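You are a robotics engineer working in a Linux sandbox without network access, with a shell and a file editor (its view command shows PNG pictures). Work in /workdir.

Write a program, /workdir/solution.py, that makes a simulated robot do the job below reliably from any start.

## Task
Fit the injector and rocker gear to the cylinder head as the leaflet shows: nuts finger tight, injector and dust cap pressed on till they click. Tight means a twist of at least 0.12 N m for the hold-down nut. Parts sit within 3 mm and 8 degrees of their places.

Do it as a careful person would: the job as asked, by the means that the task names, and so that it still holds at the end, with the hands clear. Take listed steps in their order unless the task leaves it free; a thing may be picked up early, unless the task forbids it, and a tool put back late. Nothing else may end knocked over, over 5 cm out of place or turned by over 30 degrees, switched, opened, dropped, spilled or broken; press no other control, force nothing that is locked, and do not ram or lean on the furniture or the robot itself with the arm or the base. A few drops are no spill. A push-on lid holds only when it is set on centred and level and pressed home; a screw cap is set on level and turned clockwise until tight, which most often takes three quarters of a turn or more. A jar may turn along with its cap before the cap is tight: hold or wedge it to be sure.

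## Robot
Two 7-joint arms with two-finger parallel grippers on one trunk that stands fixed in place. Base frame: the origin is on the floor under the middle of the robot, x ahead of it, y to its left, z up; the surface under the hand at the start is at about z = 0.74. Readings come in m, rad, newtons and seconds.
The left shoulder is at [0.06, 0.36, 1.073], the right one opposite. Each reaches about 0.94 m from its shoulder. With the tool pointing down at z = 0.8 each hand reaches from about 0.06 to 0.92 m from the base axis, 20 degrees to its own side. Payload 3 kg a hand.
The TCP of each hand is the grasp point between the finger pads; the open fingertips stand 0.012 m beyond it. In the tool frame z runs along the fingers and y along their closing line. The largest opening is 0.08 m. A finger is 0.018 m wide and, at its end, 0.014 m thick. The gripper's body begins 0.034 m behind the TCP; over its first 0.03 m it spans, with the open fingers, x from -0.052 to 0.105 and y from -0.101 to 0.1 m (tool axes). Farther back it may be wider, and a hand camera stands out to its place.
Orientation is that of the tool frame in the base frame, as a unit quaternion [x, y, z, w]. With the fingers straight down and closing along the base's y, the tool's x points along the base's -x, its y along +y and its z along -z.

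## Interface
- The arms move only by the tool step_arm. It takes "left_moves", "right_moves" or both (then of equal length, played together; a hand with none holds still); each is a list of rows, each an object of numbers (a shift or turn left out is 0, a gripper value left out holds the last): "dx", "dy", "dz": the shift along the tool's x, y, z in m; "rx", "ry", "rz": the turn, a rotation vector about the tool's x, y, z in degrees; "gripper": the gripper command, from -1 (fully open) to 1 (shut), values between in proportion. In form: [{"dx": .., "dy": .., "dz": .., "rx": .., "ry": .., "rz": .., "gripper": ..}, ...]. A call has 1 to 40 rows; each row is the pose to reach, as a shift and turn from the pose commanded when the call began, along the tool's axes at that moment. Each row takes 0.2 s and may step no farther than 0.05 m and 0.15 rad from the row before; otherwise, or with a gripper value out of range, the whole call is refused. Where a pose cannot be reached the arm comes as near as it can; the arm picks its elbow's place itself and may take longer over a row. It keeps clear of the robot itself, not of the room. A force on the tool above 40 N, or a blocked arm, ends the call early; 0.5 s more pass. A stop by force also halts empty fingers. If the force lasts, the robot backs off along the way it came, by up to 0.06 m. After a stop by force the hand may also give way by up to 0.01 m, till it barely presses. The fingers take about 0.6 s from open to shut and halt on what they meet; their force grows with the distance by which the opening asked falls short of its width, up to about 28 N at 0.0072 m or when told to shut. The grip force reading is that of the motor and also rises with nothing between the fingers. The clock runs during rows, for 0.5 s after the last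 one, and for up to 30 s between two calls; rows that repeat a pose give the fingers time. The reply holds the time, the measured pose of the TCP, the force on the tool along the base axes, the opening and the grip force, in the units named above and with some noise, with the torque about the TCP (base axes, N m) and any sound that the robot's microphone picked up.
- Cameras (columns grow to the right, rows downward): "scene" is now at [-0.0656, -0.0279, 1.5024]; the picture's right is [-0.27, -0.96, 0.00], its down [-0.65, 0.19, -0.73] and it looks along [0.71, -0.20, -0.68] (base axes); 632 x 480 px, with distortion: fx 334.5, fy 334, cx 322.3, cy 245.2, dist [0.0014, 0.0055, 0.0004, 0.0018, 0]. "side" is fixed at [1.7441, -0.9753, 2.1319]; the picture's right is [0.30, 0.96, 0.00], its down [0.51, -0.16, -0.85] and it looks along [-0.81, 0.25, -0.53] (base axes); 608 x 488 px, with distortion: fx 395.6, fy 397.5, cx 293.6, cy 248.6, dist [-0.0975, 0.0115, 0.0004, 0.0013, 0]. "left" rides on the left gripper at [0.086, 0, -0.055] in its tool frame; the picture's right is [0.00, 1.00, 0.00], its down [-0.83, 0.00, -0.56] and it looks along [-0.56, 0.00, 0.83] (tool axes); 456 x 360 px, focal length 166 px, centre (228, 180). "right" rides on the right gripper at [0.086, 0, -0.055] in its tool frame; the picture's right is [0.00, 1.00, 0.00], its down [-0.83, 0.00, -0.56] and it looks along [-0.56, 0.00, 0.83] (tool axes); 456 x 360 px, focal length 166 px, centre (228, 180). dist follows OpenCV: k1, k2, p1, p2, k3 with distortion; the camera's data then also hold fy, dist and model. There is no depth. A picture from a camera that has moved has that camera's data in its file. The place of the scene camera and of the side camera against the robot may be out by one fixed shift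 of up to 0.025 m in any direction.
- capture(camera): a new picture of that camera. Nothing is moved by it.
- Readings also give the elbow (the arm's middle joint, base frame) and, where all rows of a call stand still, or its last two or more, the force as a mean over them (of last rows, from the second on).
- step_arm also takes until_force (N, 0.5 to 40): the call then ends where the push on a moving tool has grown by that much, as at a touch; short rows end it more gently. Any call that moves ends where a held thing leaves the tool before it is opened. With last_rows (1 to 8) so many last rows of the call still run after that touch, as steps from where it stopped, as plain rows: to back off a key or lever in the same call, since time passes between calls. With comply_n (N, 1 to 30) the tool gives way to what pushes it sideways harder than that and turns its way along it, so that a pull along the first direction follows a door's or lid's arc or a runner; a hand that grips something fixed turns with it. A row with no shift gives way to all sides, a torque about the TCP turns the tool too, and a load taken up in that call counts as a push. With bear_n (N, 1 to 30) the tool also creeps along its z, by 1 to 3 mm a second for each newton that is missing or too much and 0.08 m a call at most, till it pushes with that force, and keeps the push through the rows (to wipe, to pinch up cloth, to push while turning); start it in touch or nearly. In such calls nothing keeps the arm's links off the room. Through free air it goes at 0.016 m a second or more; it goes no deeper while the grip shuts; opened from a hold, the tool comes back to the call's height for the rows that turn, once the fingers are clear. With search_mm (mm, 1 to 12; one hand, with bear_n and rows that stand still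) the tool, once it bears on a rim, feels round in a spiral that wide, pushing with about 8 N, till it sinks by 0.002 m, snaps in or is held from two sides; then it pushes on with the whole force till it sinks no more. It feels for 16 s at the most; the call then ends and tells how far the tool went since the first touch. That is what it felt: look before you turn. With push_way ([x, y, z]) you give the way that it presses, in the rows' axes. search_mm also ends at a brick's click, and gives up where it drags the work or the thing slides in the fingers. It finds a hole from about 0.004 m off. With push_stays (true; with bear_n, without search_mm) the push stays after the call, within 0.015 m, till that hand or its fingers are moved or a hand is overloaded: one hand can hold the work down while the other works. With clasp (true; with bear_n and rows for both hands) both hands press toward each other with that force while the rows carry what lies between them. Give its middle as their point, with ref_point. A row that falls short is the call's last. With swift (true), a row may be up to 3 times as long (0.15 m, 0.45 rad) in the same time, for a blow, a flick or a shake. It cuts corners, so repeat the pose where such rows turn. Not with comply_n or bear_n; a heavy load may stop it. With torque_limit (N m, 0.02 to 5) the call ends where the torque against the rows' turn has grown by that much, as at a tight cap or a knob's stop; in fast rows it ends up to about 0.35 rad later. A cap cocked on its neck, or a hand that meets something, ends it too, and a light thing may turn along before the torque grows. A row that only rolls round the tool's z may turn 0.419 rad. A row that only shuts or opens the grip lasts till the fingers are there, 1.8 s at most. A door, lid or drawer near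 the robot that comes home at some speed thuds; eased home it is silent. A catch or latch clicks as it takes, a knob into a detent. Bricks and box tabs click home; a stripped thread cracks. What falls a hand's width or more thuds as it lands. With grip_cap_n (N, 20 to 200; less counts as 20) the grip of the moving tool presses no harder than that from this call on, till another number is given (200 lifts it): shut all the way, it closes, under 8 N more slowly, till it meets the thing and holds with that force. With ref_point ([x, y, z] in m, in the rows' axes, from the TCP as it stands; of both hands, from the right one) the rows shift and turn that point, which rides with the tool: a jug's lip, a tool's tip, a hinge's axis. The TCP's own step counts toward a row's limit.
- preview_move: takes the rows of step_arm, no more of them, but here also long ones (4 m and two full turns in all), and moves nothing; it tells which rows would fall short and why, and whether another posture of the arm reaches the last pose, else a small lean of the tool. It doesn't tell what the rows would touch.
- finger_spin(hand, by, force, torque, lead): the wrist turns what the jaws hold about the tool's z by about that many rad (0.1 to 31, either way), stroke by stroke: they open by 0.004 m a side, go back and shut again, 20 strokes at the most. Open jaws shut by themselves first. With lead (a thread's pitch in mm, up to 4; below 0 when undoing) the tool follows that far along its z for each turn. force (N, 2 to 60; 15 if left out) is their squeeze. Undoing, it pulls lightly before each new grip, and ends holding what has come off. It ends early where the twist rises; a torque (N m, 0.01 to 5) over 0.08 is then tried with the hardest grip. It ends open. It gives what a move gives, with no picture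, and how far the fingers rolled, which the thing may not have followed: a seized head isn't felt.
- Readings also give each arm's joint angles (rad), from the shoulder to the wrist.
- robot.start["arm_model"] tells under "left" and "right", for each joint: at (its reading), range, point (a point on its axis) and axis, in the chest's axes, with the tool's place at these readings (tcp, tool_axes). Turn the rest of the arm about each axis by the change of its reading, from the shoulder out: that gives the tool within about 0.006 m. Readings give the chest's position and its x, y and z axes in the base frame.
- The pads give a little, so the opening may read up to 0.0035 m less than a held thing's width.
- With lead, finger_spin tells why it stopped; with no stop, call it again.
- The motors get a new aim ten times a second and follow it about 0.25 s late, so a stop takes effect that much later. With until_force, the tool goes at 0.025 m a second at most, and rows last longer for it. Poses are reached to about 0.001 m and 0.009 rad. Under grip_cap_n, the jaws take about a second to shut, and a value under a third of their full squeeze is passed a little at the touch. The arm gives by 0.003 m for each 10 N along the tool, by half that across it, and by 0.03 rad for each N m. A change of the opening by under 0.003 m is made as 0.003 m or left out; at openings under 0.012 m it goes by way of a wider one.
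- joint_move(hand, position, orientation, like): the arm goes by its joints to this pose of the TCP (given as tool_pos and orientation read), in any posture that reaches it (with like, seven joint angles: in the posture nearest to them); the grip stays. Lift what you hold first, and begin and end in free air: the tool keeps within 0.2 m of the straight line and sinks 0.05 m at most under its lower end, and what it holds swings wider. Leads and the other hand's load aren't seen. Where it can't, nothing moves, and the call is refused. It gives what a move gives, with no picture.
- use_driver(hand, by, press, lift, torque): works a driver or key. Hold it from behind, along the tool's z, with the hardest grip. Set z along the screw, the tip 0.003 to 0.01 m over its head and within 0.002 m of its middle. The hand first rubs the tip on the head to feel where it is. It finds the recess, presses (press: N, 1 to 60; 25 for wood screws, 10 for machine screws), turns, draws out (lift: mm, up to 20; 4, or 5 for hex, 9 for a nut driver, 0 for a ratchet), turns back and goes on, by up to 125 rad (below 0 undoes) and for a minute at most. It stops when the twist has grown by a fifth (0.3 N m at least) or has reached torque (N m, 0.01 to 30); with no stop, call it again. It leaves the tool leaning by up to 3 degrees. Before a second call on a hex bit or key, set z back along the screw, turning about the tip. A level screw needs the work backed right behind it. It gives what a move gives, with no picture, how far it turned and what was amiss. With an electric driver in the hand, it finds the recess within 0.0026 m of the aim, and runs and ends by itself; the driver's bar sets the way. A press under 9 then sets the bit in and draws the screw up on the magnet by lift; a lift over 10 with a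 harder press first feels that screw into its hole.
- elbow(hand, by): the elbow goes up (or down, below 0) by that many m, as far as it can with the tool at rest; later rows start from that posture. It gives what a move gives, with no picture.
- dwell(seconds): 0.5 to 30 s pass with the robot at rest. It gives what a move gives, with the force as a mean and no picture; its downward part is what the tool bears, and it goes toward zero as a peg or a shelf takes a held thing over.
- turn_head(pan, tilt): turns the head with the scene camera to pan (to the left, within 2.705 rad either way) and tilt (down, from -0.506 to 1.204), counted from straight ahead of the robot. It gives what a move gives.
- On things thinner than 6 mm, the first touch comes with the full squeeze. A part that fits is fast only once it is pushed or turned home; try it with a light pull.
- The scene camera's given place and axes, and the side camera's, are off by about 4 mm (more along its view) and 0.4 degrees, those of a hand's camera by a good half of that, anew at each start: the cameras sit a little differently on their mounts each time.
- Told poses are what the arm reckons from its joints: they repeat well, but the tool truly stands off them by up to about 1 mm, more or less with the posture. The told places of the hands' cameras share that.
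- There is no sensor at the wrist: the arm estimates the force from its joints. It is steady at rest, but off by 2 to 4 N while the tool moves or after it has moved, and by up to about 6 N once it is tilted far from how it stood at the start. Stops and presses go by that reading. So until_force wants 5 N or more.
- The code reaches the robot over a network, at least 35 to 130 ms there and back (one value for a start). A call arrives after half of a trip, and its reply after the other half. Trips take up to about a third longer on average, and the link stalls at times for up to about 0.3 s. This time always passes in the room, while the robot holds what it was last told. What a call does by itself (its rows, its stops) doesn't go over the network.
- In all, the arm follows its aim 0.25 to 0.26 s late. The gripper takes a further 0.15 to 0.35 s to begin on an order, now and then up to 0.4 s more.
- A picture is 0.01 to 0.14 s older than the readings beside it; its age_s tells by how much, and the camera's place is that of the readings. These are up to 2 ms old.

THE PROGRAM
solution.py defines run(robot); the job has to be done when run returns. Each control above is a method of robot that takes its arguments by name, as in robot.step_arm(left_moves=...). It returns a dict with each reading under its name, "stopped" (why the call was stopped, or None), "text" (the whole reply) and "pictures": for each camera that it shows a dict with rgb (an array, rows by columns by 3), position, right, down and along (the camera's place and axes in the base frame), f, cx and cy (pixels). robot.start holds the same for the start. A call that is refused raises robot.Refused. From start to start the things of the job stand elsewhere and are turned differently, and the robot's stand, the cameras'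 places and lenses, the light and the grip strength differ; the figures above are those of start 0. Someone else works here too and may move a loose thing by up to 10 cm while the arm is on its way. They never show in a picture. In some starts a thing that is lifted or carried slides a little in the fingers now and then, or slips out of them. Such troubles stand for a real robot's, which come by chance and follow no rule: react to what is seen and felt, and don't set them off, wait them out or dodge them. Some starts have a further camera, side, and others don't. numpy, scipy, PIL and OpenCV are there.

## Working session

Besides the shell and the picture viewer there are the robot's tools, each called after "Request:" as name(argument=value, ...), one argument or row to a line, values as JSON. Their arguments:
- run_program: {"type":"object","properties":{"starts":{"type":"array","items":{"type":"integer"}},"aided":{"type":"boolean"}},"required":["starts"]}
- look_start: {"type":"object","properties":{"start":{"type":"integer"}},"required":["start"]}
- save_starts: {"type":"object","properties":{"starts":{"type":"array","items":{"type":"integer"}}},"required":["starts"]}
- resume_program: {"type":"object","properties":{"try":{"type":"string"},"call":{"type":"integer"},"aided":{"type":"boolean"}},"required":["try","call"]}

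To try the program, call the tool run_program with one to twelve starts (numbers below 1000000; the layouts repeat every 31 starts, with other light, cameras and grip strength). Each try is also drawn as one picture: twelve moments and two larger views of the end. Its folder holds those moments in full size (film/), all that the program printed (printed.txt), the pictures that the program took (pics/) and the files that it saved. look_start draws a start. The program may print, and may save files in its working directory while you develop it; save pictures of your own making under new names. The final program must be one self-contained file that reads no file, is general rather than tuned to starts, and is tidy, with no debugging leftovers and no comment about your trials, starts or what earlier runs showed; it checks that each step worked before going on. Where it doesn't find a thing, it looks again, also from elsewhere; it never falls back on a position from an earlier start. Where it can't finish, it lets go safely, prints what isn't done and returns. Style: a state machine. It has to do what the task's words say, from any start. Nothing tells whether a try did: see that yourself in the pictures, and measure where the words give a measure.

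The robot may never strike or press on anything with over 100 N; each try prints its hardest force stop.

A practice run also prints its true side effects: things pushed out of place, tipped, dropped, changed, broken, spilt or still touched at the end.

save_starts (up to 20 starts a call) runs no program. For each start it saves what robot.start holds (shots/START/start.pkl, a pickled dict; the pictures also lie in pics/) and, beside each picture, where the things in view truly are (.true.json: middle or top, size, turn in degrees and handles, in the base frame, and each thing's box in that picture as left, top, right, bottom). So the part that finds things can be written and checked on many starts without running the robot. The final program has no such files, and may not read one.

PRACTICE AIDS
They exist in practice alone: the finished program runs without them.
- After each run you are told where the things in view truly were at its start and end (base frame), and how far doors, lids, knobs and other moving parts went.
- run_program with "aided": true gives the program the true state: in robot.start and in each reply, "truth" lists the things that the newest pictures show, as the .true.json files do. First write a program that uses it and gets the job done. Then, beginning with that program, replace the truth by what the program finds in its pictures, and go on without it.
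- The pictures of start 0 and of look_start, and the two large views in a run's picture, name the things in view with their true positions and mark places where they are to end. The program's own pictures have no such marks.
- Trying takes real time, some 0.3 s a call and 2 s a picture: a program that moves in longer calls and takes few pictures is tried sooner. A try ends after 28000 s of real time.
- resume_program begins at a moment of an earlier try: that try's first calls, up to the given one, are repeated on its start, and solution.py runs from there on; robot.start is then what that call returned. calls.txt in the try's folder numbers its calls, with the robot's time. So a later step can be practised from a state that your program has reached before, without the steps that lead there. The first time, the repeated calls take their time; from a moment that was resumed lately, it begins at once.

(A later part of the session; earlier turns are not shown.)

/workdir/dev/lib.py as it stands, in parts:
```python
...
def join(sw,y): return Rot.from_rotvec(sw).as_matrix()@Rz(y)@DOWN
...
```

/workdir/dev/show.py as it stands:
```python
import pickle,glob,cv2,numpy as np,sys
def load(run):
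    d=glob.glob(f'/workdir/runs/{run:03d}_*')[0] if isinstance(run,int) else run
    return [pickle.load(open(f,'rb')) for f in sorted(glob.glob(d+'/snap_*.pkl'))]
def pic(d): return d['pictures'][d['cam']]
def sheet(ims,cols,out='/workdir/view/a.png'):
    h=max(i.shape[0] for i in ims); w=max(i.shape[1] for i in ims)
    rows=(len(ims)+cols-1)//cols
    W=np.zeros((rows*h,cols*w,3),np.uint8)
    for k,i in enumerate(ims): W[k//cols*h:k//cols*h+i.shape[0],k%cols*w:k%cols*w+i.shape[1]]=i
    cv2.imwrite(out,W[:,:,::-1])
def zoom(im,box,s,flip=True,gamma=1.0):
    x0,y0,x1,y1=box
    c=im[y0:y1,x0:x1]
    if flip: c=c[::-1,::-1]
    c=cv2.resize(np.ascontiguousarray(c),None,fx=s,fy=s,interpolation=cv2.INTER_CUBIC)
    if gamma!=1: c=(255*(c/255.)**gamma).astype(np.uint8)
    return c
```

View /workdir/view/a.png

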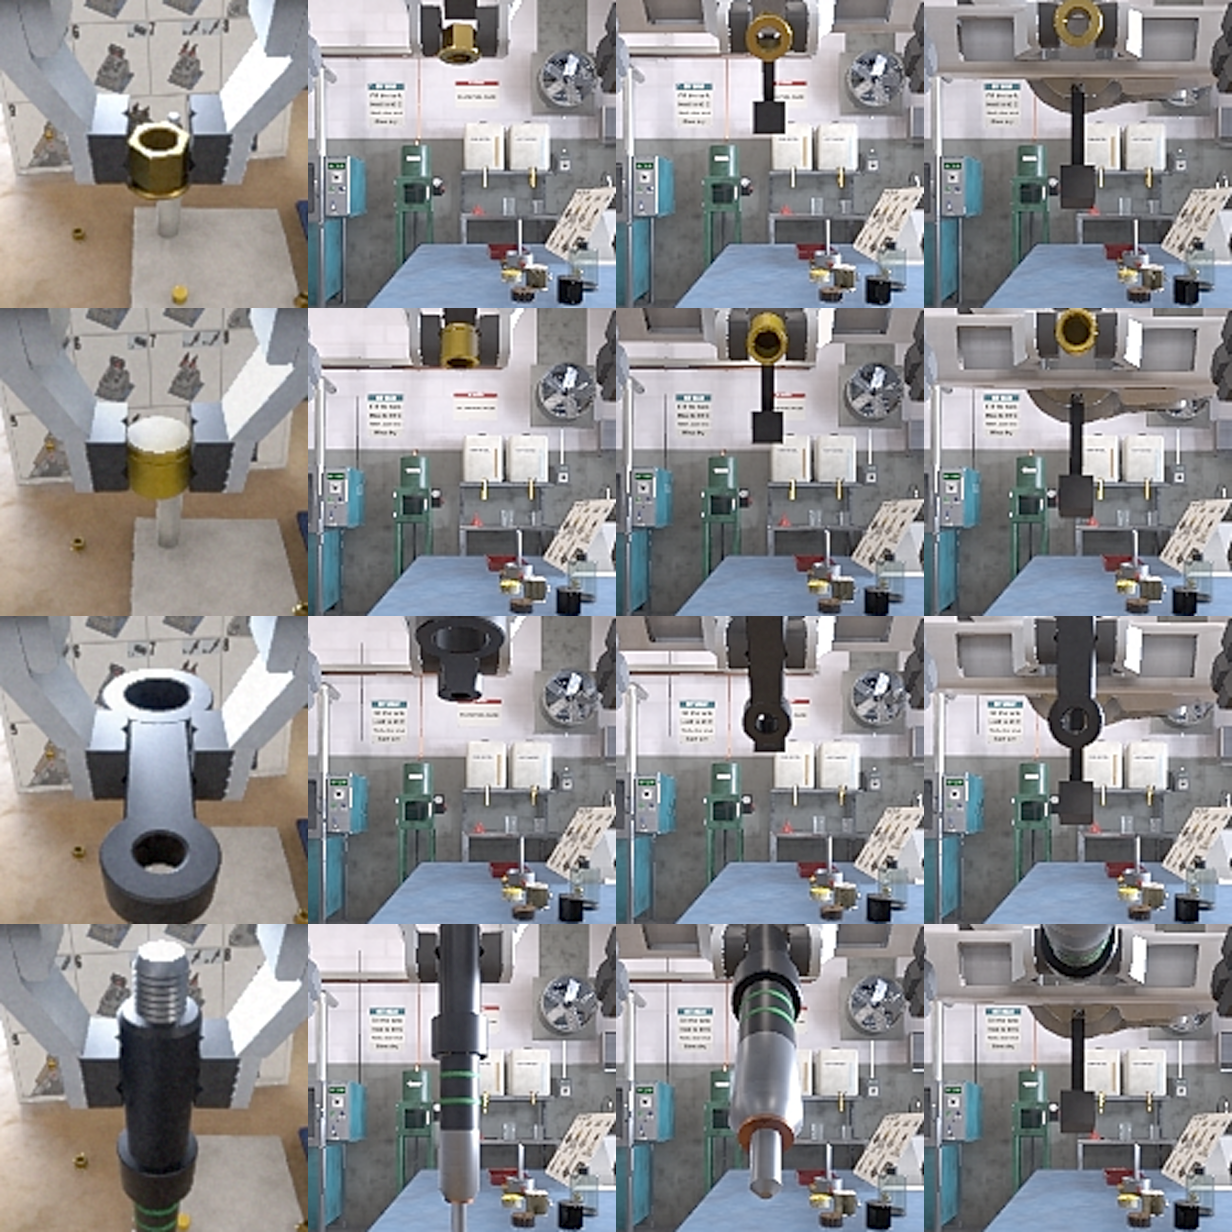

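View /workdir/view/b.png

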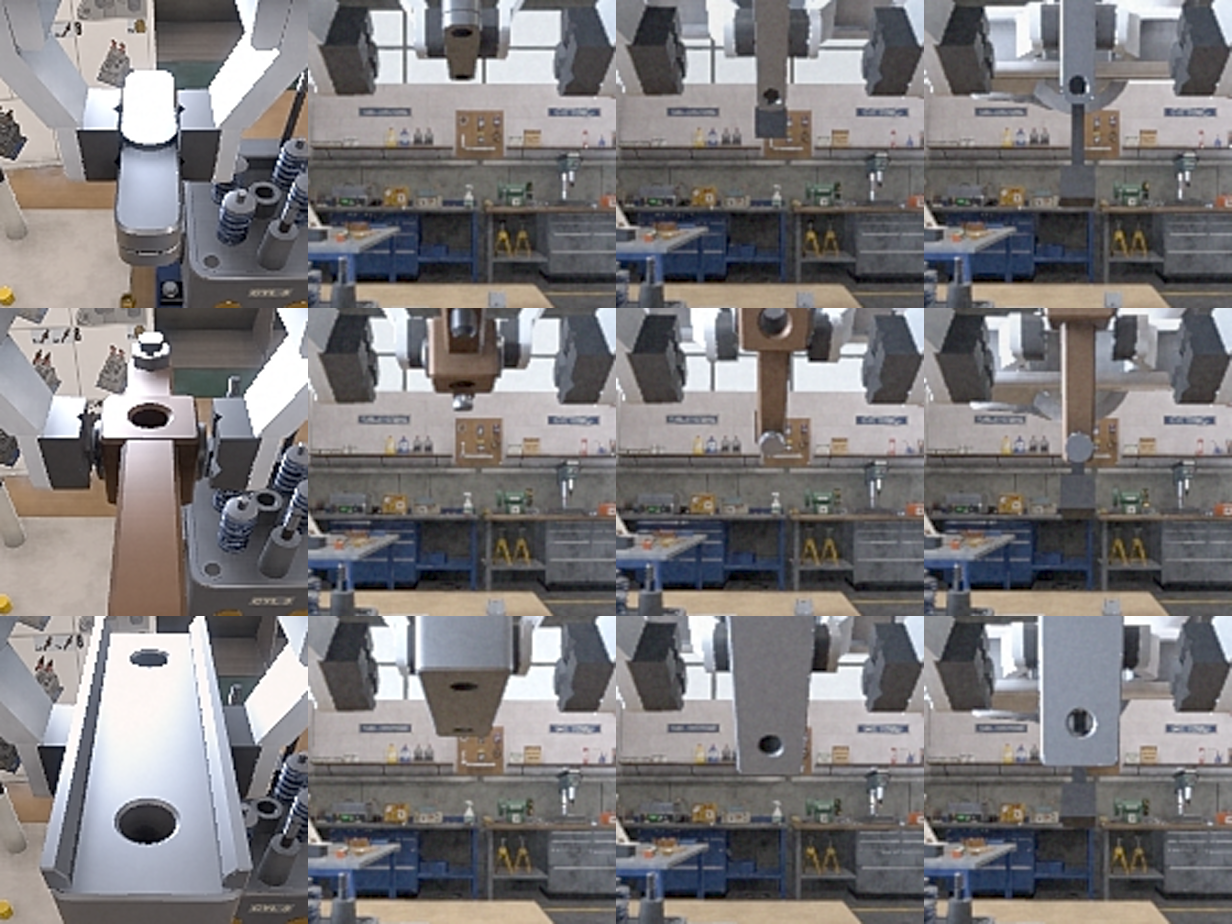

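View /workdir/view/c.png

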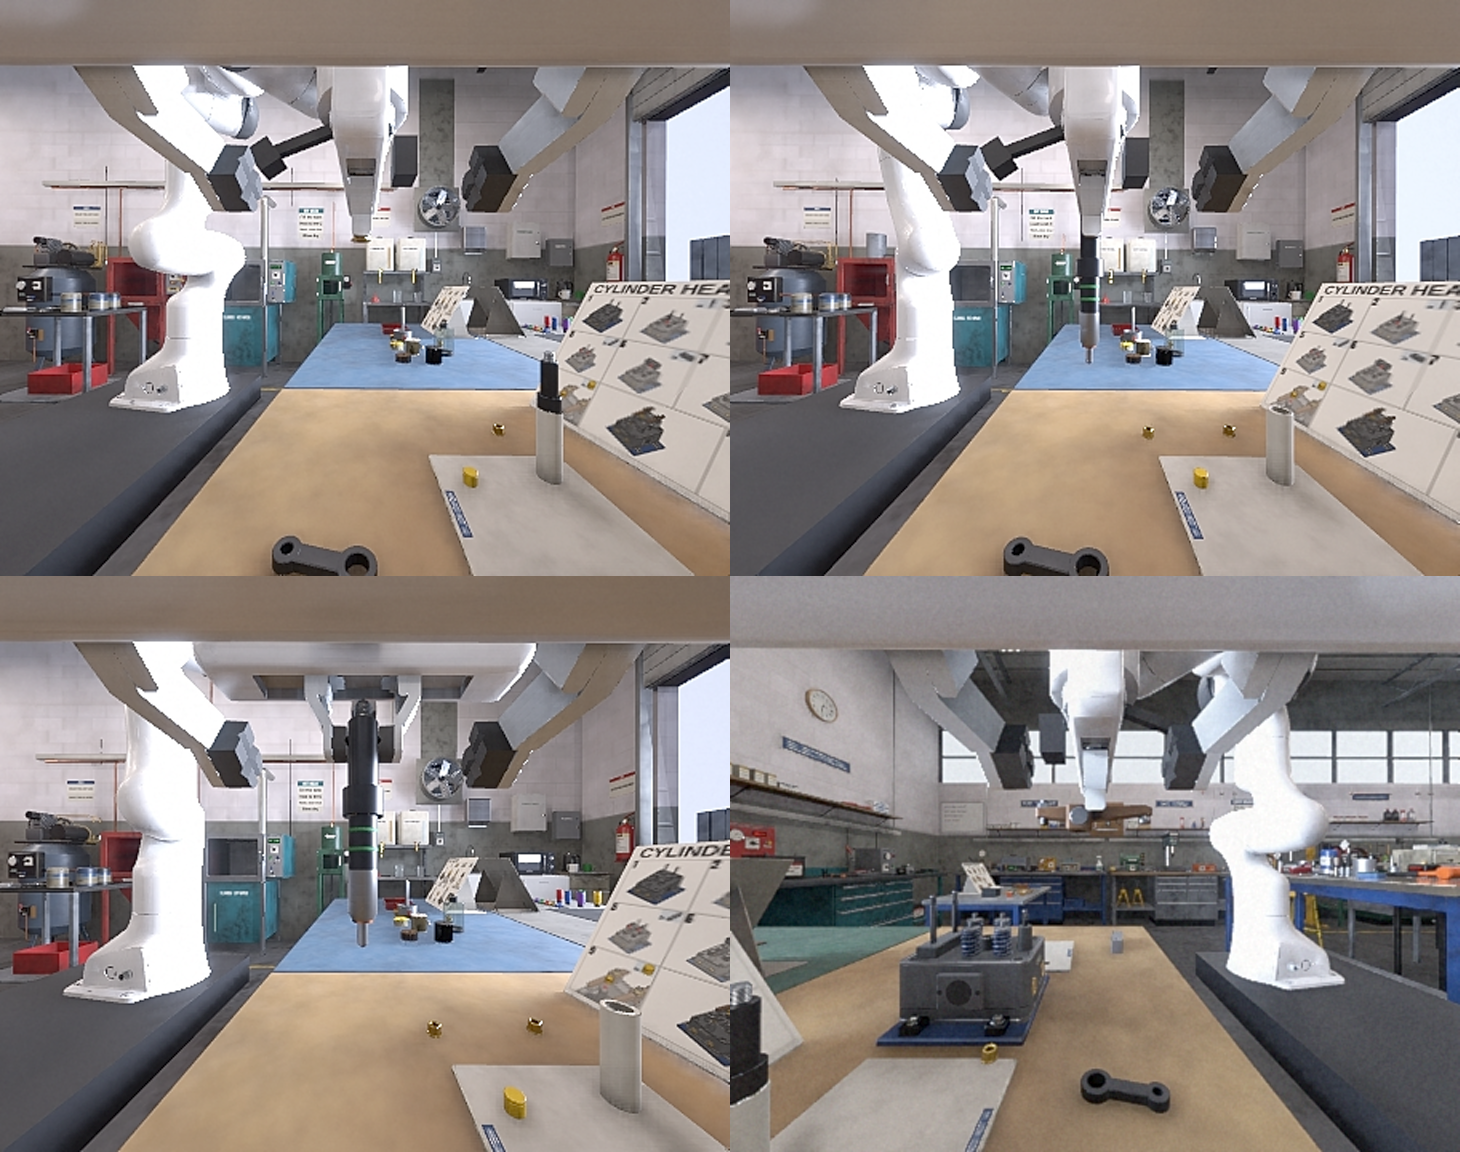

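```bash
cd /workdir; python3 - <<'E'
import sys; sys.path.insert(0,'dev')
from show import *
from scipy.spatial.transform import Rotation as Rot
np.set_printoptions(precision=3,suppress=True,linewidth=150)
def rel(d,h):
    p=d['pictures'][h]; R=Rot.from_quat(d[h+'_orientation']).as_matrix(); t=np.array(d[h+'_tool_pos'])
    C=np.array([p['right'],p['down'],p['along']]).T
    a=np.radians(34.18); N=np.array([[0,1,0],[-np.cos(a),0,-np.sin(a)],[-np.sin(a),0,np.cos(a)]]).T
    return np.r_[1000*R.T@(p['position']-t),np.degrees(Rot.from_matrix(N.T@R.T@C).as_rotvec())]
for h in ('left','right'):
    A=np.array([rel(pickle.load(open(f'shots/{s}/start.pkl','rb')),h) for s in range(31)])
    print(h,'starts',A.mean(0),A.std(0))
    for run in (6,7):
        A=np.array([rel(d,h) for d in load(run) if d['cam']==h]); print(h,run,A.mean(0),A.std(0))
print(A[:12])
d=load(7)[20]; print(d['text']); print(d['pictures']['left'].keys()); print([k for k in d])
E
```

```text
left starts [ 85.658  -0.01  -53.443  -0.017  -0.006   0.007] [0.297 0.347 0.2   0.055 0.045 0.057]
left 6 [ 86.653  -0.252 -53.811  -0.03   -0.01   -0.047] [0.356 0.449 0.363 0.051 0.073 0.052]
left 7 [ 86.025  -0.209 -53.446  -0.036   0.005  -0.023] [0.571 0.308 0.21  0.068 0.07  0.056]
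right starts [ 85.783   0.024 -54.088  -0.024  -0.011   0.003] [0.774 0.711 0.187 0.06  0.044 0.061]
right 6 [ 85.71    0.43  -54.104  -0.024   0.008  -0.03 ] [0.788 0.673 0.432 0.056 0.052 0.057]
right 7 [ 85.941   0.811 -53.886  -0.001   0.023  -0.013] [0.489 0.283 0.295 0.043 0.057 0.039]
[[ 86.219   0.719 -53.417  -0.034   0.071   0.025]
 [ 85.354   0.984 -54.061   0.044   0.097  -0.002]
 [ 85.298   0.984 -53.978   0.044   0.097  -0.008]
 [ 85.517   1.068 -53.947   0.038  -0.047   0.068]
 [ 85.938   1.339 -53.706  -0.015  -0.052   0.005]
 [ 85.764   1.096 -53.353  -0.032  -0.036  -0.042]
 [ 85.792   0.997 -53.213  -0.04   -0.039  -0.039]
 [ 85.681   1.196 -53.408  -0.029  -0.033  -0.044]
 [ 85.947   0.838 -54.112  -0.04   -0.055  -0.034]
 [ 85.688   0.851 -54.046  -0.013   0.03    0.026]
 [ 85.771   0.851 -53.99   -0.019   0.027   0.031]
 [ 85.633   0.75  -53.963  -0.013   0.024   0.026]]
taken
dict_keys(['position', 'right', 'down', 'along', 'f', 'cx', 'cy', 'age_s', 'rgb'])
['stopped', 'text', 'time', 'left_tool_pos', 'left_orientation', 'left_wrist_force', 'left_mean force', 'left_ft_torque', 'left_width', 'left_grasp_force', 'left_joint angles', 'left_elbow', 'right_tool_pos', 'right_orientation', 'right_wrist_force', 'right_mean force', 'right_ft_torque', 'right_width', 'right_grasp_force', 'right_joint angles', 'right_elbow', "left joints allow a turn about the tool's z of", 'chest position', 'chest axes', 'head pan, tilt', 'truth', 'pictures', 'taken', 'tag', 'cam']
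```

```bash
cd /workdir; python3 - <<'E'
import sys; sys.path.insert(0,'dev')
from show import *
from lib import split
from scipy.spatial.transform import Rotation as Rot
np.set_printoptions(precision=2,suppress=True,linewidth=170)
for h in ('right','left'):
  D=[d for r in (5,6,7) for d in load(r) if d['cam']==h]
  M=[];Y=[]
  for d in D:
    p=d['pictures'][h]; R=Rot.from_quat(d[h+'_orientation']).as_matrix(); t=np.array(d[h+'_tool_pos'])
    C=np.array([p['right'],p['down'],p['along']]).T
    a=np.radians(34.18); N=np.array([[0,1,0],[-np.cos(a),0,-np.sin(a)],[-np.sin(a),0,np.cos(a)]]).T
    R=C@N.T
    M.append(np.c_[R,np.eye(3)]); Y.append(1000*(p['position']-t))
  x=np.linalg.lstsq(np.vstack(M),np.concatenate(Y),rcond=None)[0]; res=np.array(Y)-np.array(M)@x
  print(h,x,res.std(0))
  if h=='right':
    for d,r,m,y in list(zip(D,res,M,Y))[3:32]: print(d['tag'],np.array(d[h+'_tool_pos']),np.array(d[h+'_joint angles']),y-m[:,:3]@[86,0,-55],r)
for s in (0,1,2,3,4,5):
  d=pickle.load(open(f'shots/{s}/start.pkl','rb'))
  print([ (1000*(d['pictures'][h]['position']-d[h+'_tool_pos']), 1000*(np.array(d['arm_model'][h]['tcp'])+d['chest position']-d[h+'_tool_pos'])) for h in ('left','right')])
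E
```

```text
right [ 85.59   0.02 -54.55  -0.97   0.45  -0.48] [0.17 0.25 0.31]
head [ 0.6  -0.21  0.99] [ 0.12  0.14  0.15  2.11 -0.03  0.89  0.28] [-0.68  0.67 -0.47] [-0.12  0.19  0.46]
head [ 0.67 -0.21  1.03] [0.11 0.74 0.14 1.04 0.04 1.94 0.25] [-0.37  0.53 -2.31] [ 0.5   0.05 -1.23]
head [ 0.61 -0.23  0.99] [ 0.    0.16  0.23  2.1  -0.05  0.9  -0.52] [-0.7   0.58 -0.77] [-0.01 -0.18  0.16]
head [ 0.63 -0.24  0.99] [-0.07  0.2   0.29  2.04 -0.07  0.91 -1.32] [-0.86  0.89 -1.15] [ 0.13  0.02 -0.22]
head [ 0.63 -0.18  1.03] [ 0.2   0.33  0.28  1.75 -0.56  1.38 -0.9 ] [-0.97  0.76 -0.98] [0.02 0.17 0.09]
head [ 0.65 -0.23  0.99] [-0.13  0.26  0.36  1.97 -0.12  0.93 -1.98] [-1.38  0.47 -1.13] [-0.12 -0.28 -0.2 ]
head [ 0.58 -0.3   0.99] [-0.25 -0.05  0.3   2.42  0.68  0.63 -1.52] [-0.85  0.26 -0.49] [-0.15 -0.69  0.22]
head [ 0.53 -0.21  0.99] [-0.54 -0.27  0.92  2.66  0.21  0.26  0.21] [-0.27  0.11 -1.16] [ 0.14 -0.37 -0.45]
head [ 0.58 -0.12  0.99] [-1.34 -0.64  1.78  2.11  0.24  0.88  1.38] [-0.76  0.06 -0.65] [-0.09  0.08  0.06]
head [ 0.61 -0.19  0.99] [-1.79 -0.38  2.01  2.05  0.43  0.97  0.78] [-0.85  0.13 -1.04] [-0.18 -0.05 -0.11]
head [ 0.63 -0.19  0.99] [-1.77 -0.54  1.94  1.96  0.58  1.05  1.48] [-0.95 -0.11 -0.78] [ 0.   -0.15  0.15]
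short [ 0.65 -0.45  0.82] [-0.79  0.67  0.64  1.99 -0.61  0.69  0.24] [-0.97  0.51 -0.96] [-0.41  0.04 -0.03]
short [ 0.68 -0.45  0.86] [-0.55  0.92  0.6   1.33 -0.47  1.58  0.11] [-0.99 -0.31 -1.22] [-0.16 -0.79 -0.14]
short [ 0.64 -0.45  0.83] [-1.01  0.76  0.89  2.   -0.85  0.79 -1.02] [-0.94  0.91 -0.72] [-0.03  0.05  0.21]
short [ 0.65 -0.43  0.86] [-0.72  0.65  0.78  1.93 -1.02  1.1  -0.76] [-1.25  0.55 -1.11] [-0.29 -0.09 -0.05]
short [ 0.64 -0.45  0.83] [-1.11  0.84  0.99  2.   -0.96  0.86 -2.01] [-1.12  0.46 -1.03] [ 0.18 -0.24 -0.11]
bridge [ 0.63 -0.53  0.82] [-0.89  0.65  0.61  2.   -0.59  0.68  0.1 ] [-0.56  0.8  -0.81] [-0.01  0.32  0.12]
bridge [ 0.66 -0.53  0.86] [-0.61  0.9   0.54  1.34 -0.48  1.56  0.01] [-0.67  0.27 -0.71] [ 0.16 -0.21  0.36]
bridge [ 0.63 -0.53  0.83] [-1.1   0.73  0.84  2.   -0.8   0.78 -1.17] [-1.01  0.99  0.13] [-0.09  0.13  1.06]
bridge [ 0.63 -0.5   0.86] [-0.81  0.6   0.72  1.99 -1.04  1.   -0.84] [-1.06  0.86 -1.07] [-0.1   0.22 -0.01]
bridge [ 0.63 -0.53  0.83] [-1.19  0.83  0.96  1.98 -0.93  0.86 -2.15] [-1.27  0.8  -0.63] [0.04 0.1  0.3 ]
ped [ 0.39 -0.53  0.82] [-1.25  0.13  0.69  2.79 -0.31  0.27 -0.26] [-0.19  0.23 -0.75] [ 0.37 -0.24  0.18]
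ped [ 0.42 -0.54  0.86] [-1.12  0.27  0.73  2.38 -0.41  1.1  -0.07] [-0.69  0.26 -0.82] [ 0.14 -0.22  0.26]
ped [ 0.38 -0.53  0.83] [-1.39  0.07  0.84  2.83 -0.21  0.27 -1.74] [-0.93  0.99 -0.65] [-0.01  0.13  0.28]
ped [ 0.39 -0.51  0.86] [-1.35 -0.14  1.01  2.83 -0.8   0.44 -0.99] [-1.23  0.67 -1.04] [-0.27  0.02  0.02]
ped [ 0.38 -0.53  0.83] [-1.35  0.07  0.81  2.83 -0.15  0.28 -2.84] [-1.53  0.74 -0.96] [-0.23  0.03 -0.03]
ped [ 0.38 -0.54  0.83] [-2.24  1.35  1.45  2.69 -1.58  1.32 -3.64] [-1.05  0.23 -1.27] [ 0.14  0.12 -0.34]
nut far [ 0.45 -0.17  1.03] [ 0.73 -0.34 -0.54  2.64  1.1   0.91 -2.14] [-0.8   1.17 -1.02] [ 0.19  0.11 -0.63]
nut other [ 0.45 -0.08  1.01] [ 0.87 -0.18 -0.43  2.57  1.35  0.81 -2.19] [-1.14  1.17 -0.06] [-0.15  0.12  0.33]
left [ 85.69   0.09 -54.72  -0.1   -0.47  -1.33] [0.24 0.32 0.23]
[(array([-85.8,  -0.7,  53.4]), array([ 0. , -0.4,  0. ])), (array([-86.7,   0.4,  54.2]), array([-0.1, -0.2,  0. ]))]
[(array([-85.6,   0.4,  53.3]), array([ 0.3, -0. ,  0.2])), (array([-84.4,  -0.1,  54.1]), array([ 0. ,  0. , -0.1]))]
[(array([-85.5,   0.7,  53.5]), array([-0.1,  0.2,  0.1])), (array([-85. ,  -0.6,  54.1]), array([-0.1,  0. , -0. ]))]
[(array([-86. ,  -0.2,  53.4]), array([-0.1, -0.1,  0. ])), (array([-86.7,   0.3,  53.9]), array([-0.3, -0.2, -0.2]))]
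[(array([-85.7,  -0.2,  53.4]), array([0.2, 0. , 0.1])), (array([-86.3,   0.7,  54.1]), array([0.1, 0.1, 0.1]))]
[(array([-85.9,  -0.1,  53.6]), array([ 0.2, -0. , -0.1])), (array([-86. ,   0.5,  54.1]), array([ 0.1,  0. , -0.1]))]
```

```bash
cd /workdir; cat > dev/tri.py <<'E'
import numpy as np
def ray(p,u,v):
    d=p['along']+p['right']*(u-p['cx'])/p['f']+p['down']*(v-p['cy'])/p['f']; return p['position'],d/np.linalg.norm(d)
def tri(rays):
    A=sum(np.eye(3)-np.outer(d,d) for o,d in rays); b=sum((np.eye(3)-np.outer(d,d))@o for o,d in rays)
    x=np.linalg.solve(A,b); return x,[round(1000*np.linalg.norm(np.cross(x-o,d)),1) for o,d in rays]
E
python3 - <<'E'
import sys; sys.path.insert(0,'dev')
from show import *; from tri import *
np.set_printoptions(precision=1,suppress=True)
S=load(6); idx=(8,9,11,13,15,18)
def T(pts):
    rs=[]
    for X,Y in pts:
        k=int(X//624)+3*int(Y//572); rs.append(ray(pic(S[idx[k]]),348-(X%624)/2.6,290-(Y%572)/2.6))
    return tri(rs)
P=dict(bore=[(299,288),(929,270),(1577,298),(329,874),(1535,878)],Ltop=[(226,62),(849,90),(589,822),(1268,849)],Rtop=[(372,62),(1001,90),(1830,263),(489,990)],
Lbase=[(246,186),(871,147),(1716,248),(507,925),(1360,950)],short=[(293,375),(927,400),(1421,238),(219,749),(1693,822)],
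LF=[(225,222),(865,243),(1609,202),(404,810),(1492,912)],LN=[(211,317),(866,340),(1495,202),(316,760),(1628,912)],RF=[(367,189),(992,196),(1679,323),(353,955),(1454,785)],RN=[(377,270),(992,295),(1544,323),(252,877),(1568,785)],
NL=[(176,441),(843,379),(1460,237),(1685,1011)],NR=[(421,441),(1015,379),(1427,420),(160,895),(1657,820)],FR=[(1772,430),(1010,131)],
padRN=[(1015,172),(1705,404),(362,1063)],padRF=[(1014,124),(1785,406)],plateRN=[(478,515),(1413,558)],plateRF=[(1764,560),(1055,150)],post=[(295,405),(1437,276),(228,795),(1680,862)],retLN=[(215,335),(867,339),(1502,220),(314,778),(1625,928)])
o=T(P['bore'])[0]; o[2]=0.74; print(o*1000)
for k,v in P.items():
    x,r=T(v); print(k,(x-o)*1000,r)
E
```

```text
[ 638.5 -208.9  740. ]
bore [  0.    0.  127.7] [np.float64(1.7), np.float64(1.9), np.float64(2.1), np.float64(2.2), np.float64(2.0)]
Ltop [ 75.1  33.6 199.4] [np.float64(1.1), np.float64(0.6), np.float64(2.2), np.float64(1.0)]
Rtop [ 75.7 -33.  197.7] [np.float64(1.8), np.float64(1.5), np.float64(0.9), np.float64(2.1)]
Lbase [ 76.2  34.6 123.4] [np.float64(0.6), np.float64(1.1), np.float64(1.3), np.float64(0.9), np.float64(1.7)]
short [-64.7  -0.2 170.4] [np.float64(1.5), np.float64(1.7), np.float64(1.3), np.float64(2.0), np.float64(2.0)]
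LF [ 14.3  33.4 158.3] [np.float64(1.6), np.float64(0.5), np.float64(1.1), np.float64(1.5), np.float64(1.2)]
LN [-37.   32.9 158.1] [np.float64(2.2), np.float64(1.1), np.float64(3.3), np.float64(1.2), np.float64(1.3)]
RF [ 38.  -33.1 157.3] [np.float64(1.2), np.float64(1.2), np.float64(0.8), np.float64(2.5), np.float64(1.1)]
RN [-13.6 -33.4 157.9] [np.float64(1.6), np.float64(1.2), np.float64(1.5), np.float64(2.0), np.float64(0.2)]
NL [-68.2  55.9 104.8] [np.float64(1.0), np.float64(1.3), np.float64(1.7), np.float64(2.1)]
NR [-68.8 -55.  105.7] [np.float64(0.8), np.float64(1.4), np.float64(0.9), np.float64(1.5), np.float64(1.2)]
FR [ 97.  -54.   89.1] [np.float64(1.2), np.float64(1.2)]
padRN [ 59.1 -52.3 117.1] [np.float64(3.4), np.float64(3.9), np.float64(1.8)]
padRF [ 91.3 -51.6 117.6] [np.float64(0.8), np.float64(0.8)]
plateRN [ -89.9 -105.    16.8] [np.float64(1.2), np.float64(1.2)]
plateRF [ 108.3 -105.5   14.9] [np.float64(0.6), np.float64(0.6)]
post [-65.3  -0.6 141.9] [np.float64(2.2), np.float64(0.8), np.float64(2.3), np.float64(1.0)]
retLN [-37.3  33.6 144.9] [np.float64(2.0), np.float64(1.4), np.float64(1.3), np.float64(2.1), np.float64(1.3)]
```

```bash
cd /workdir; mkdir -p src; cat > src/00_head.py <<'E'
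"""Fits the injector and the rocker gear to the cylinder head, in the order of the leaflet."""
import itertools

import cv2
import numpy as np
from scipy.spatial.transform import Rotation

E
cat > src/10_geometry.py <<'E'

# ---------------------------------------------------------------- rigid motions

MM = 0.001
DEG = np.pi / 180
UP = np.array([0.0, 0.0, 1.0])


def pose(position=(0, 0, 0), turn=(0, 0, 0)):
    """A 4 x 4 pose from a position and a rotation vector or matrix."""
    result = np.eye(4)
    result[:3, :3] = turn if np.ndim(turn) == 2 else cv2.Rodrigues(np.array(turn, float))[0]
    result[:3, 3] = position
    return result


def shift(x=0.0, y=0.0, z=0.0):
    return pose((x, y, z))


def spin(x=0.0, y=0.0, z=0.0):
    return pose(turn=(x, y, z))


def inverse(frame):
    return pose(-frame[:3, :3].T @ frame[:3, 3], frame[:3, :3].T)


def carry(frame, points):
    return np.asarray(points) @ frame[:3, :3].T + frame[:3, 3]


def turn_of(frame):
    return Rotation.from_matrix(frame[:3, :3]).as_rotvec()


def yaw_of(frame):
    return np.arctan2(frame[1, 0] - frame[0, 1], frame[0, 0] + frame[1, 1])


def lean_of(frame):
    return np.arccos(np.clip(frame[2, 2], -1, 1))


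def nudged(frame, step):
    """The frame shifted by step[:3] and turned about its own origin by step[3:], in outer axes."""
    return pose(frame[:3, 3] + step[:3], spin(*step[3:6])[:3, :3] @ frame[:3, :3])


def swing(start, end):
    """The shortest rotation vector that takes one unit vector to another."""
    axis = np.cross(start, end)
    size = np.linalg.norm(axis)
    if size < 1e-9:
        return np.zeros(3) if np.dot(start, end) > 0 else np.array([np.pi, 0, 0])
    return axis / size * np.arctan2(size, np.dot(start, end))


def wrap(angle, period=2 * np.pi):
    return (angle + period / 2) % period - period / 2


def unit(vectors):
    return vectors / np.maximum(np.linalg.norm(vectors, axis=-1, keepdims=True), 1e-12)


def gap(first, second):
    """The distance between the origins of two poses."""
    return np.linalg.norm(first[:3, 3] - second[:3, 3])


# ---------------------------------------------------------------- shapes

ALONG_Y = spin(x=np.pi / 2)
ALONG_X = pose(turn=np.array([[0.0, 0, 1], [1, 0, 0], [0, 1, 0]]))


def circle(radius, x=0.0, y=0.0, corners=32):
    angles = np.arange(corners) * 2 * np.pi / corners
    return np.c_[x + radius * np.cos(angles), y + radius * np.sin(angles)]


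def oblong(x0, x1, y0, y1, radius=0.0):
    if not radius:
        return np.array([(x0, y0), (x1, y0), (x1, y1), (x0, y1)], float)
    centres = [(x1 - radius, y1 - radius), (x0 + radius, y1 - radius),
               (x0 + radius, y0 + radius), (x1 - radius, y0 + radius)]
    angles = np.linspace(0, np.pi / 2, 6)
    return np.array([(x + radius * np.cos(a + k * np.pi / 2), y + radius * np.sin(a + k * np.pi / 2))
                     for k, (x, y) in enumerate(centres) for a in angles])


class Solid:
    """A convex prism, given in millimetres by its anticlockwise outline and two heights."""

    def __init__(self, outline, z0, z1, place=np.eye(4)):
        outline = np.asarray(outline, float)
        count = len(outline)
        sides = unit(np.roll(outline, -1, 0) - outline)
        self.low = carry(place, np.c_[outline, np.full(count, z0)]) * MM
        self.high = carry(place, np.c_[outline, np.full(count, z1)]) * MM
        self.axis = place[:3, 2]
        self.sides = np.c_[sides[:, 1], -sides[:, 0], np.zeros(count)] @ place[:3, :3].T
        self.normals = np.vstack([self.sides, self.axis, -self.axis])
        self.offsets = (self.normals * np.vstack([self.low, self.high[:1], self.low[:1]])).sum(1)
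        self.corners = np.vstack([self.low, self.high])
        self.centre = self.corners.mean(0)
        self.radius = np.linalg.norm(self.corners - self.centre, axis=1).max()

    def distance(self, points):
        """A lower bound of the distance to the solid; below zero inside it."""
        return (points @ self.normals.T - self.offsets).max(1)

    def hides(self, eye, points, skin):
        """Which points lie behind the solid, grown by skin, as seen from the eye."""
        rays = points - eye
        hidden = np.zeros(len(points), bool)
        off_axis = np.linalg.norm(np.cross(unit(rays), self.centre - eye), axis=1)
        near = np.flatnonzero(off_axis < self.radius + 2 * abs(skin))
        if len(near):
            rate = rays[near] @ self.normals.T
            rate[np.abs(rate) < 1e-12] = 1e-12
            crossing = (self.offsets + skin - self.normals @ eye) / rate
            enter = np.where(rate < 0, crossing, 0).max(1)
            leave = np.where(rate > 0, crossing, 1).min(1)
            hidden[near] = np.maximum(enter, 0) < np.minimum(leave, 1)
        return hidden

    def edges(self):
        """Each edge as its two ends and the normals of the two faces that meet there."""
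        count = len(self.low)
        for k in range(count):
            after = (k + 1) % count
            yield self.low[k], self.low[after], self.sides[k], -self.axis
            yield self.high[k], self.high[after], self.sides[k], self.axis
            yield self.low[k], self.high[k], self.sides[k - 1], self.sides[k]


def box(x0, x1, y0, y1, z0, z1, radius=0.0):
    return Solid(oblong(x0, x1, y0, y1, radius), z0, z1)


def rod(diameter, z0, z1, x=0.0, y=0.0, place=np.eye(4), corners=32):
    return Solid(circle(diameter / 2, x, y, corners), z0, z1, place)


def rim(diameter, z, x=0.0, y=0.0, facing=1.0):
    """The edges of a round hole in a level face."""
    ring = np.c_[circle(diameter / 2, x, y, 24), np.full(24, z)] * MM
    return [(ring[k - 1], ring[k], facing * UP, facing * UP) for k in range(24)]


class Shape:
    """A rigid body: its solids, and points strewn along the edges that a camera can see."""

    def __init__(self, solids, rims=(), hulls=(), spacing=1.5 * MM):
        self.solids = list(solids) + list(hulls)
        edges = [edge for solid in solids for edge in solid.edges()] + [e for r in rims for e in r]
        start, end, first, second = (np.array(column) for column in zip(*edges))
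        lengths = np.linalg.norm(end - start, axis=1)
        counts = self.share_out(lengths, spacing)
        which = np.repeat(np.arange(len(edges)), counts)
        along = np.concatenate([(np.arange(n) + 0.5) / n for n in counts])
        points = start[which] + (end - start)[which] * along[:, None]
        first, second = first[which], second[which]
        keep = self.exposed(points, first, second)
        self.points, self.first, self.second = points[keep], first[keep], second[keep]
        self.tangents = unit(end - start)[which][keep]
        self.lengths = (lengths / counts)[which][keep]
        bend = (self.first * self.second).sum(1)
        self.sharp = (bend < 0.9) | (bend > 1 - 1e-9)
        self.corners = np.vstack([solid.corners for solid in solids])
        self.middle = (self.corners.min(0) + self.corners.max(0)) / 2

    @staticmethod
    def share_out(lengths, spacing):
        return np.maximum(np.round(lengths / spacing), 1).astype(int)

    def exposed(self, points, first, second):
        """Drops points that are buried in a solid or lie where two faces run on flush."""
        def inside(direction):
            return self.distance(points + 0.2 * MM * direction) < -0.02 * MM
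        crease = np.abs((first * second).sum(1)) < 0.9
        one, other, both = inside(first - second), inside(second - first), inside(first + second)
        return ~np.where(crease, (one & other) | ((one | other) & ~both), both)

    def distance(self, points):
        return np.min([solid.distance(points) for solid in self.solids], axis=0)

    def hides(self, eye, points, skin):
        hidden = np.zeros(len(points), bool)
        for solid in self.solids:
            hidden[~hidden] = solid.hides(eye, points[~hidden], skin)
        return hidden

    def seen_from(self, eye):
        """The indices of the edge points that show, and which of them are on an outline."""
        to_eye = unit(eye - self.points)
        one, other = (to_eye * self.first).sum(1), (to_eye * self.second).sum(1)
        outline = one * other < 0
        shown = np.flatnonzero(outline | (self.sharp & (one > 0.05) & (other > 0.05)))
        shown = shown[~self.hides(eye, self.points[shown], -0.25 * MM)]
        return shown, outline[shown]

E
cat > dev/core0.py <<'E'
# dev-only: loads the chosen source parts into one namespace
import glob
def load_src(*names):
    src=''.join(open(f).read() for f in sorted(glob.glob('/workdir/src/*.py')) if not names or any(n in f for n in names))
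    return src
E
cat > src/30_vision.py <<'E'

# ---------------------------------------------------------------- pictures and edge fitting

CAMERA_PITCH = 34.18 * DEG
CAMERA_MOUNT = pose((0.0857, 0, -0.0547), np.array([
    [0, -np.cos(CAMERA_PITCH), -np.sin(CAMERA_PITCH)],
    [1, 0, 0],
    [0, -np.sin(CAMERA_PITCH), np.cos(CAMERA_PITCH)]]))
LAST_FREE_ROW = 306


def finger_solids(opening):
    """The two fingers in the tool frame."""
    solids = []
    for side in (1, -1):
        inner = opening / MM / 2
        for outline in ([(0, -6.5), (15, -6.5), (13, 12), (0, 12)],
                        [(6, -6), (15, -42), (28, -42), (28, -26), (15, 0)]):
            outline = np.array(outline, float) + (inner, 0)
            solids.append(Solid((outline * (side, 1))[::side], -9.5, 9.5, ALONG_X))
    return solids


class View:
    """One picture of a hand camera, with the pose that the tool had."""

    def __init__(self, picture, opening, mount):
        axes = Rotation.from_matrix(np.array([picture[k] for k in ("right", "down", "along")]).T)
        self.tool = pose(picture["position"], axes.as_matrix()) @ inverse(CAMERA_MOUNT)
        self.mount = mount
        self.rgb = np.asarray(picture["rgb"], np.float32)
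        self.smooth = cv2.GaussianBlur(self.rgb, (0, 0), 0.6)
        self.focal = picture["f"]
        self.centre = np.array([picture["cx"], picture["cy"]]) - 0.5
        self.fingers = finger_solids(opening)

    @property
    def camera(self):
        return self.tool @ self.mount

    def pixels(self, points):
        """Where points, given in the camera's frame, fall in the picture."""
        return points[..., :2] / np.maximum(points[..., 2:], 1e-3) * self.focal + self.centre

    def project(self, points):
        return self.pixels(carry(inverse(self.camera), points))

    def rays(self, pixels):
        flat = (np.atleast_2d(pixels) - self.centre) / self.focal
        return unit(np.c_[flat, np.ones(len(flat))] @ self.camera[:3, :3].T)

    def on_level(self, pixels, height):
        rays, eye = self.rays(pixels), self.camera[:3, 3]
        return eye + rays * ((height - eye[2]) / np.minimum(rays[:, 2], -1e-3))[:, None]

    def sample(self, pixels, image=None):
        pixels = np.asarray(pixels, np.float32)
        flat = pixels.reshape(len(pixels), -1, 2)
        image = self.smooth if image is None else image
        values = cv2.remap(image, flat, None, cv2.INTER_LINEAR, borderMode=cv2.BORDER_REPLICATE)
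        return values.reshape(pixels.shape[:-1] + image.shape[2:])

    def shows(self, points, others=(), skin=1.0 * MM):
        """Which points are in the picture, behind neither the fingers nor the other bodies."""
        local = carry(inverse(self.camera), points)
        pixels = self.pixels(local)
        free = ((local[:, 2] > 0.02) & (pixels > 4).all(1)
                & (pixels < (self.rgb.shape[1] - 5, LAST_FREE_ROW)).all(1))
        in_tool = carry(inverse(self.tool), points)
        for finger in self.fingers:
            free[free] = ~finger.hides(self.mount[:3, 3], in_tool[free], skin)
        for shape, frame in others:
            back = inverse(frame)
            free[free] = ~shape.hides(carry(back, self.camera[:3, 3]), carry(back, points[free]), skin / 2)
        return free


class Edges:
    """The model's visible edge points in one view, each matched to a step in the picture."""

    def __init__(self, view, shape, frame, reach, others=()):
        shown, outline = shape.seen_from(carry(inverse(frame), view.camera[:3, 3]))
        free = view.shows(carry(frame, shape.points[shown]), others)
        self.view, self.index, self.outline = view, shown[free], outline[free]
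        self.points = shape.points[self.index]
        self.count = len(self.index)
        if not self.count:
            return
        to_camera = inverse(view.camera) @ frame
        self.at = view.pixels(carry(to_camera, self.points))
        run = view.pixels(carry(to_camera, self.points + 1e-4 * shape.tangents[self.index])) - self.at
        self.size = np.minimum(np.linalg.norm(run, axis=1) * shape.lengths[self.index] / 1e-4, 3.0)
        self.normal = unit(run)[:, ::-1] * (1, -1)
        self.search(unit(run), reach)

    def search(self, tangent, reach):
        offsets = np.arange(-reach - 1.5, reach + 1.6, 0.5)
        line = self.at[:, None] + offsets[:, None] * self.normal[:, None]
        profile = sum(self.view.sample(line + k * tangent[:, None]) for k in (-0.8, 0, 0.8)) / 3
        level = (profile[:, 2:] + profile[:, :-2]).mean(2) / 2
        steps = np.linalg.norm(profile[:, 2:] - profile[:, :-2], axis=2) / np.sqrt((level + 30) / 130)
        middle, offsets = steps[:, 1:-1], offsets[2:-2]
        peaks = (middle >= steps[:, :-2]) & (middle > steps[:, 2:])
        merit = np.where(peaks, middle / (middle + 25), 0) * np.exp(-0.5 * (offsets / (0.7 * reach)) ** 2)
        best, rows = merit.argmax(1), np.arange(self.count)
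        before, peak, after = (steps[rows, best + k] for k in range(3))
        self.offset = offsets[best] + 0.25 * (after - before) / np.maximum(2 * peak - before - after, 1e-6)
        self.strength = np.where(peaks[rows, best], peak ** 2 / (peak ** 2 + 12.0 ** 2), 0)
        self.offset = np.where(self.strength > 0, self.offset, 0)
        self.found = self.at + self.offset[:, None] * self.normal

    def misses(self, to_camera):
        return ((self.view.pixels(carry(to_camera, self.points)) - self.found) * self.normal).sum(1)

    def weights(self, misses, scale):
        return self.size * self.strength / (1 + (misses / scale) ** 2) ** 2

E
cat > dev/measure.py <<'E'
import sys; sys.path.insert(0,'/workdir/dev')
from core0 import load_src
exec(load_src('00_','10_','30_'))
from show import *
np.set_printoptions(precision=2,suppress=True,linewidth=170)
class FrozenShape(Shape):
    memo=None
    def share_out(self,l,s):
        m=FrozenShape.memo
        if 'c' not in m: m['c']=Shape.share_out(l,s)
        return m['c']
    def exposed(self,*a):
        m=FrozenShape.memo
        if 'k' not in m: m['k']=Shape.exposed(self,*a)
        return m['k']
def mkview(d,mount=None):
    return View(pic(d),d[d['cam']+'_width'],CAMERA_MOUNT.copy() if mount is None else mount)
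def overlay(view,shape,frame,s=4,pad=15,others=(),box=None,gamma=0.75):
    e=Edges(view,shape,frame,2,others)
    if box is None:
        lo=np.maximum(e.at.min(0)-pad,0).astype(int); hi=np.minimum(e.at.max(0)+pad,[456,360]).astype(int)
    else: lo,hi=np.array(box[:2]),np.array(box[2:])
    if s>20: s=s/max(hi-lo)
    im=cv2.resize(view.rgb[lo[1]:hi[1],lo[0]:hi[0]],None,fx=s,fy=s,interpolation=cv2.INTER_CUBIC)
    im=(255*(np.clip(im,0,255)/255)**gamma).astype(np.uint8)
    if e.count:
      for p,o in zip(e.at,e.outline):
        q=(p-lo+0.5)*s-0.5; cv2.circle(im,(int(q[0]*16),int(q[1]*16)),12,(255,0,0) if o else (0,255,0),-1,cv2.LINE_AA,4)
    return im[::-1,::-1]
def measure(build,dims,free,views,frames,mount,pose_sig,mount_sig=(3e-3,)*3+(5e-3,)*3,reaches=(5,4,3,2,2,1.5,1.5),jit=0.3e-3,others=lambda v:(),dsig=2.0,held=False):
    """frames: one pose for all views (in the base, or in the tool with held); views get their own small shift."""
    dims=dict(dims); d0=dict(dims); nv=len(views); nd=len(free)
    x=np.zeros(12+3*nv); sig=np.r_[pose_sig,mount_sig,np.full(3*nv,jit),np.full(nd,dsig)]
    tools=[v.tool.copy() for v in views]
    def F(x,k): 
        f=nudged(frames,x[:6]); f=tools[k]@f if held else f
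        return shift(*x[12+3*k:15+3*k])@f
    def M(x,k): return inverse(tools[k]@nudged(mount,x[6:12]))@F(x,k)
    for reach in reaches:
        FrozenShape.memo={}; sh=build(dims); pert=[build({**dims,n:dims[n]+0.01}) for n in free]
        E=[]
        for k,v in enumerate(views):
            v.mount=nudged(mount,x[6:12]); E.append(Edges(v,sh,F(x,k),reach,others(v)))
        dd=np.zeros(nd); dP=np.array([(p.points-sh.points)/0.01 for p in pert]).reshape(nd,len(sh.points),3)
        for it in range(4):
            H=np.diag(1/sig**2); g=np.r_[x,[dims[n]+dd[i]-d0[n] for i,n in enumerate(free)]]/sig**2; rms=[]
            for k,e in enumerate(E):
                if not e.count: continue
                base=sh.points[e.index]+np.tensordot(dd,dP[:,e.index],1); e.points=base
                r=e.misses(M(x,k)); J=np.zeros((e.count,len(sig)))
                for j in list(range(12))+[12+3*k,13+3*k,14+3*k]:
                    y=x.copy(); y[j]+=1e-5; J[:,j]=(e.misses(M(y,k))-r)/1e-5
                m=M(x,k)
                for j in range(nd):
                    e.points=base+0.01*dP[j,e.index]; J[:,len(x)+j]=(e.misses(m)-r)/0.01
                w=e.weights(r,max(0.7,reach/2.5))*0.5
                H+=J.T@(J*w[:,None]); g+=J.T@(w*r); rms.append(np.sqrt((w*r*r).sum()/w.sum()))
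            st=-np.linalg.solve(H,g); x+=st[:len(x)]; dd+=st[len(x):]
        for i,n in enumerate(free): dims[n]+=dd[i]
    sd=np.sqrt(np.diag(np.linalg.inv(H)))
    f=nudged(frames,x[:6]); print('pose',f[:3,3]*1000,turn_of(f)/DEG,'sd',sd[:3]*1000)
    mo=nudged(mount,x[6:12]); print('mount',(mo[:3,3]-CAMERA_MOUNT[:3,3])*1000,turn_of(mo@inverse(CAMERA_MOUNT))/DEG,'sd',sd[6:9]*1000,sd[9:12]/DEG)
    print('jit rms',(x[12:].reshape(-1,3)*1000).std(0),'rms',np.array(rms))
    print(' '.join(f'{n}={dims[n]:.2f}({sd[len(x)+i]:.2f})' for i,n in enumerate(free)))
    FrozenShape.memo={}; sh=build(dims)
    for v in views: v.mount=mo
    return dims,sh,[F(x,k) for k in range(nv)],mo
E
cat > dev/m_head.py <<'E'
exec(open('/workdir/dev/measure.py').read())
D=dict(bx0=-82,bx1=102,by=69,br=14,top=107,boss=29,bossz=126,bore=18,sx=76,sy=34,stud=10,studz=198,padx0=60,padx1=92,pady=52,padz=119,
 px=-65,post=24,postz=141,sstud=10,sstudz=170,vy=33.5,lf=14,ln=-37,rf=38,rn=-13,ret=30,retz=147,rett=3,tip=8,tipz=157,hx=-68,hy=55,hd=14,hz=106,plx0=-95,plx1=112,ply=105,plz=12,hfx=88)
def build(d):
    g=type('o',(),d)
    S=[box(g.bx0,g.bx1,-g.by,g.by,g.plz,g.top,g.br),box(g.plx0,g.plx1,-g.ply,g.ply,0,g.plz),rod(g.boss,g.top-3,g.bossz),box(g.padx0,g.padx1,-g.pady,g.pady,g.top-3,g.padz),
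       rod(g.post,g.top-3,g.postz,g.px),rod(g.sstud,g.postz,g.sstudz,g.px)]
    S+=[rod(g.stud,g.padz,g.studz,g.sx,s*g.sy) for s in (1,-1)]
    H=[]
    for x,y in ((g.lf,g.vy),(g.ln,g.vy),(g.rf,-g.vy),(g.rn,-g.vy)):
        S+=[rod(g.ret,g.retz-g.rett,g.retz,x,y),rod(g.tip,g.retz,g.tipz,x,y)]; H.append(rod(28,100,g.retz-g.rett,x,y,corners=12))
    return FrozenShape(S,[rim(g.bore,g.bossz)]+[rim(g.hd,g.top+0.01,x,s*g.hy) for s in (1,-1) for x in (g.hx,)],H,2.5e-3)
S=load(6); V=[mkview(S[i]) for i in range(8,19)]+[mkview(d) for d in load(5)[7:10]]
f=pose((0.6385,-0.2089,0.74))
mo=CAMERA_MOUNT.copy()
_,sh,F,mo=measure(build,D,[],V,f,mo,(5e-3,5e-3,5e-3,1e-5,1e-5,0.05),reaches=(6,5,4,3))
free=[k for k in D if k not in('hz','hfx','rett')]
D,sh,F,mo=measure(build,D,free,V,F[0],mo,(5e-3,5e-3,1e-5,1e-5,1e-5,0.05),dsig=4,reaches=(6,5,4,4,3,3,2,2,1.5))
pickle.dump((D,mo),open('dev/head0.pkl','wb'))
sheet([overlay(V[k],sh,F[k],800) for k in (0,3,7,5)],2)
E
time python3 dev/m_head.py
```

```text
pose [ 638.82 -209.42  738.49] [-0.   -0.    0.19] sd [0.1  0.1  0.31]
mount [ 1.12 -1.98  3.18] [-0.02 -0.46 -0.26] sd [0.13 0.21 0.31] [0.02 0.02 0.08]
jit rms [0.3  0.25 0.21] rms [0.55 0.5  0.59 0.56 0.49 0.55 0.59 0.57 0.6  0.6  0.52 0.53 0.56 0.56]

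pose [ 639.32 -209.39  738.67] [-0.   -0.    0.08] sd [0.14 0.1  0.01]
mount [ 1.51 -1.55 -3.23] [ 0.04  0.39 -0.15] sd [0.36 0.2  0.68] [0.02 0.04 0.08]
jit rms [0.26 0.26 0.21] rms [0.27 0.24 0.25 0.28 0.23 0.26 0.31 0.31 0.3  0.28 0.28 0.27 0.28 0.26]
bx0=-84.55(0.26) bx1=105.55(0.32) by=70.96(0.20) br=14.04(0.31) top=103.40(0.27) boss=32.31(0.18) bossz=122.99(0.33) bore=19.22(0.21) sx=76.98(0.24) sy=34.61(0.11) stud=9.18(0.08) studz=200.26(0.43) padx0=61.98(0.23) padx1=94.36(0.31) pady=55.02(0.20) padz=120.32(0.33) px=-67.44(0.22) post=24.72(0.15) postz=142.11(0.35) sstud=9.72(0.15) sstudz=169.07(0.45) vy=34.50(0.10) lf=13.98(0.14) ln=-38.86(0.16) rf=38.39(0.17) rn=-14.46(0.13) ret=28.79(0.10) retz=147.22(0.32) tip=7.43(0.12) tipz=157.60(0.36) hx=-71.73(0.24) hy=57.00(0.19) hd=14.88(0.15) plx0=-94.25(0.29) plx1=115.10(0.40) ply=110.63(0.31) plz=2.63(0.38)
real	0m9.886s
user	0m15.794s
sys	0m0.401s
```

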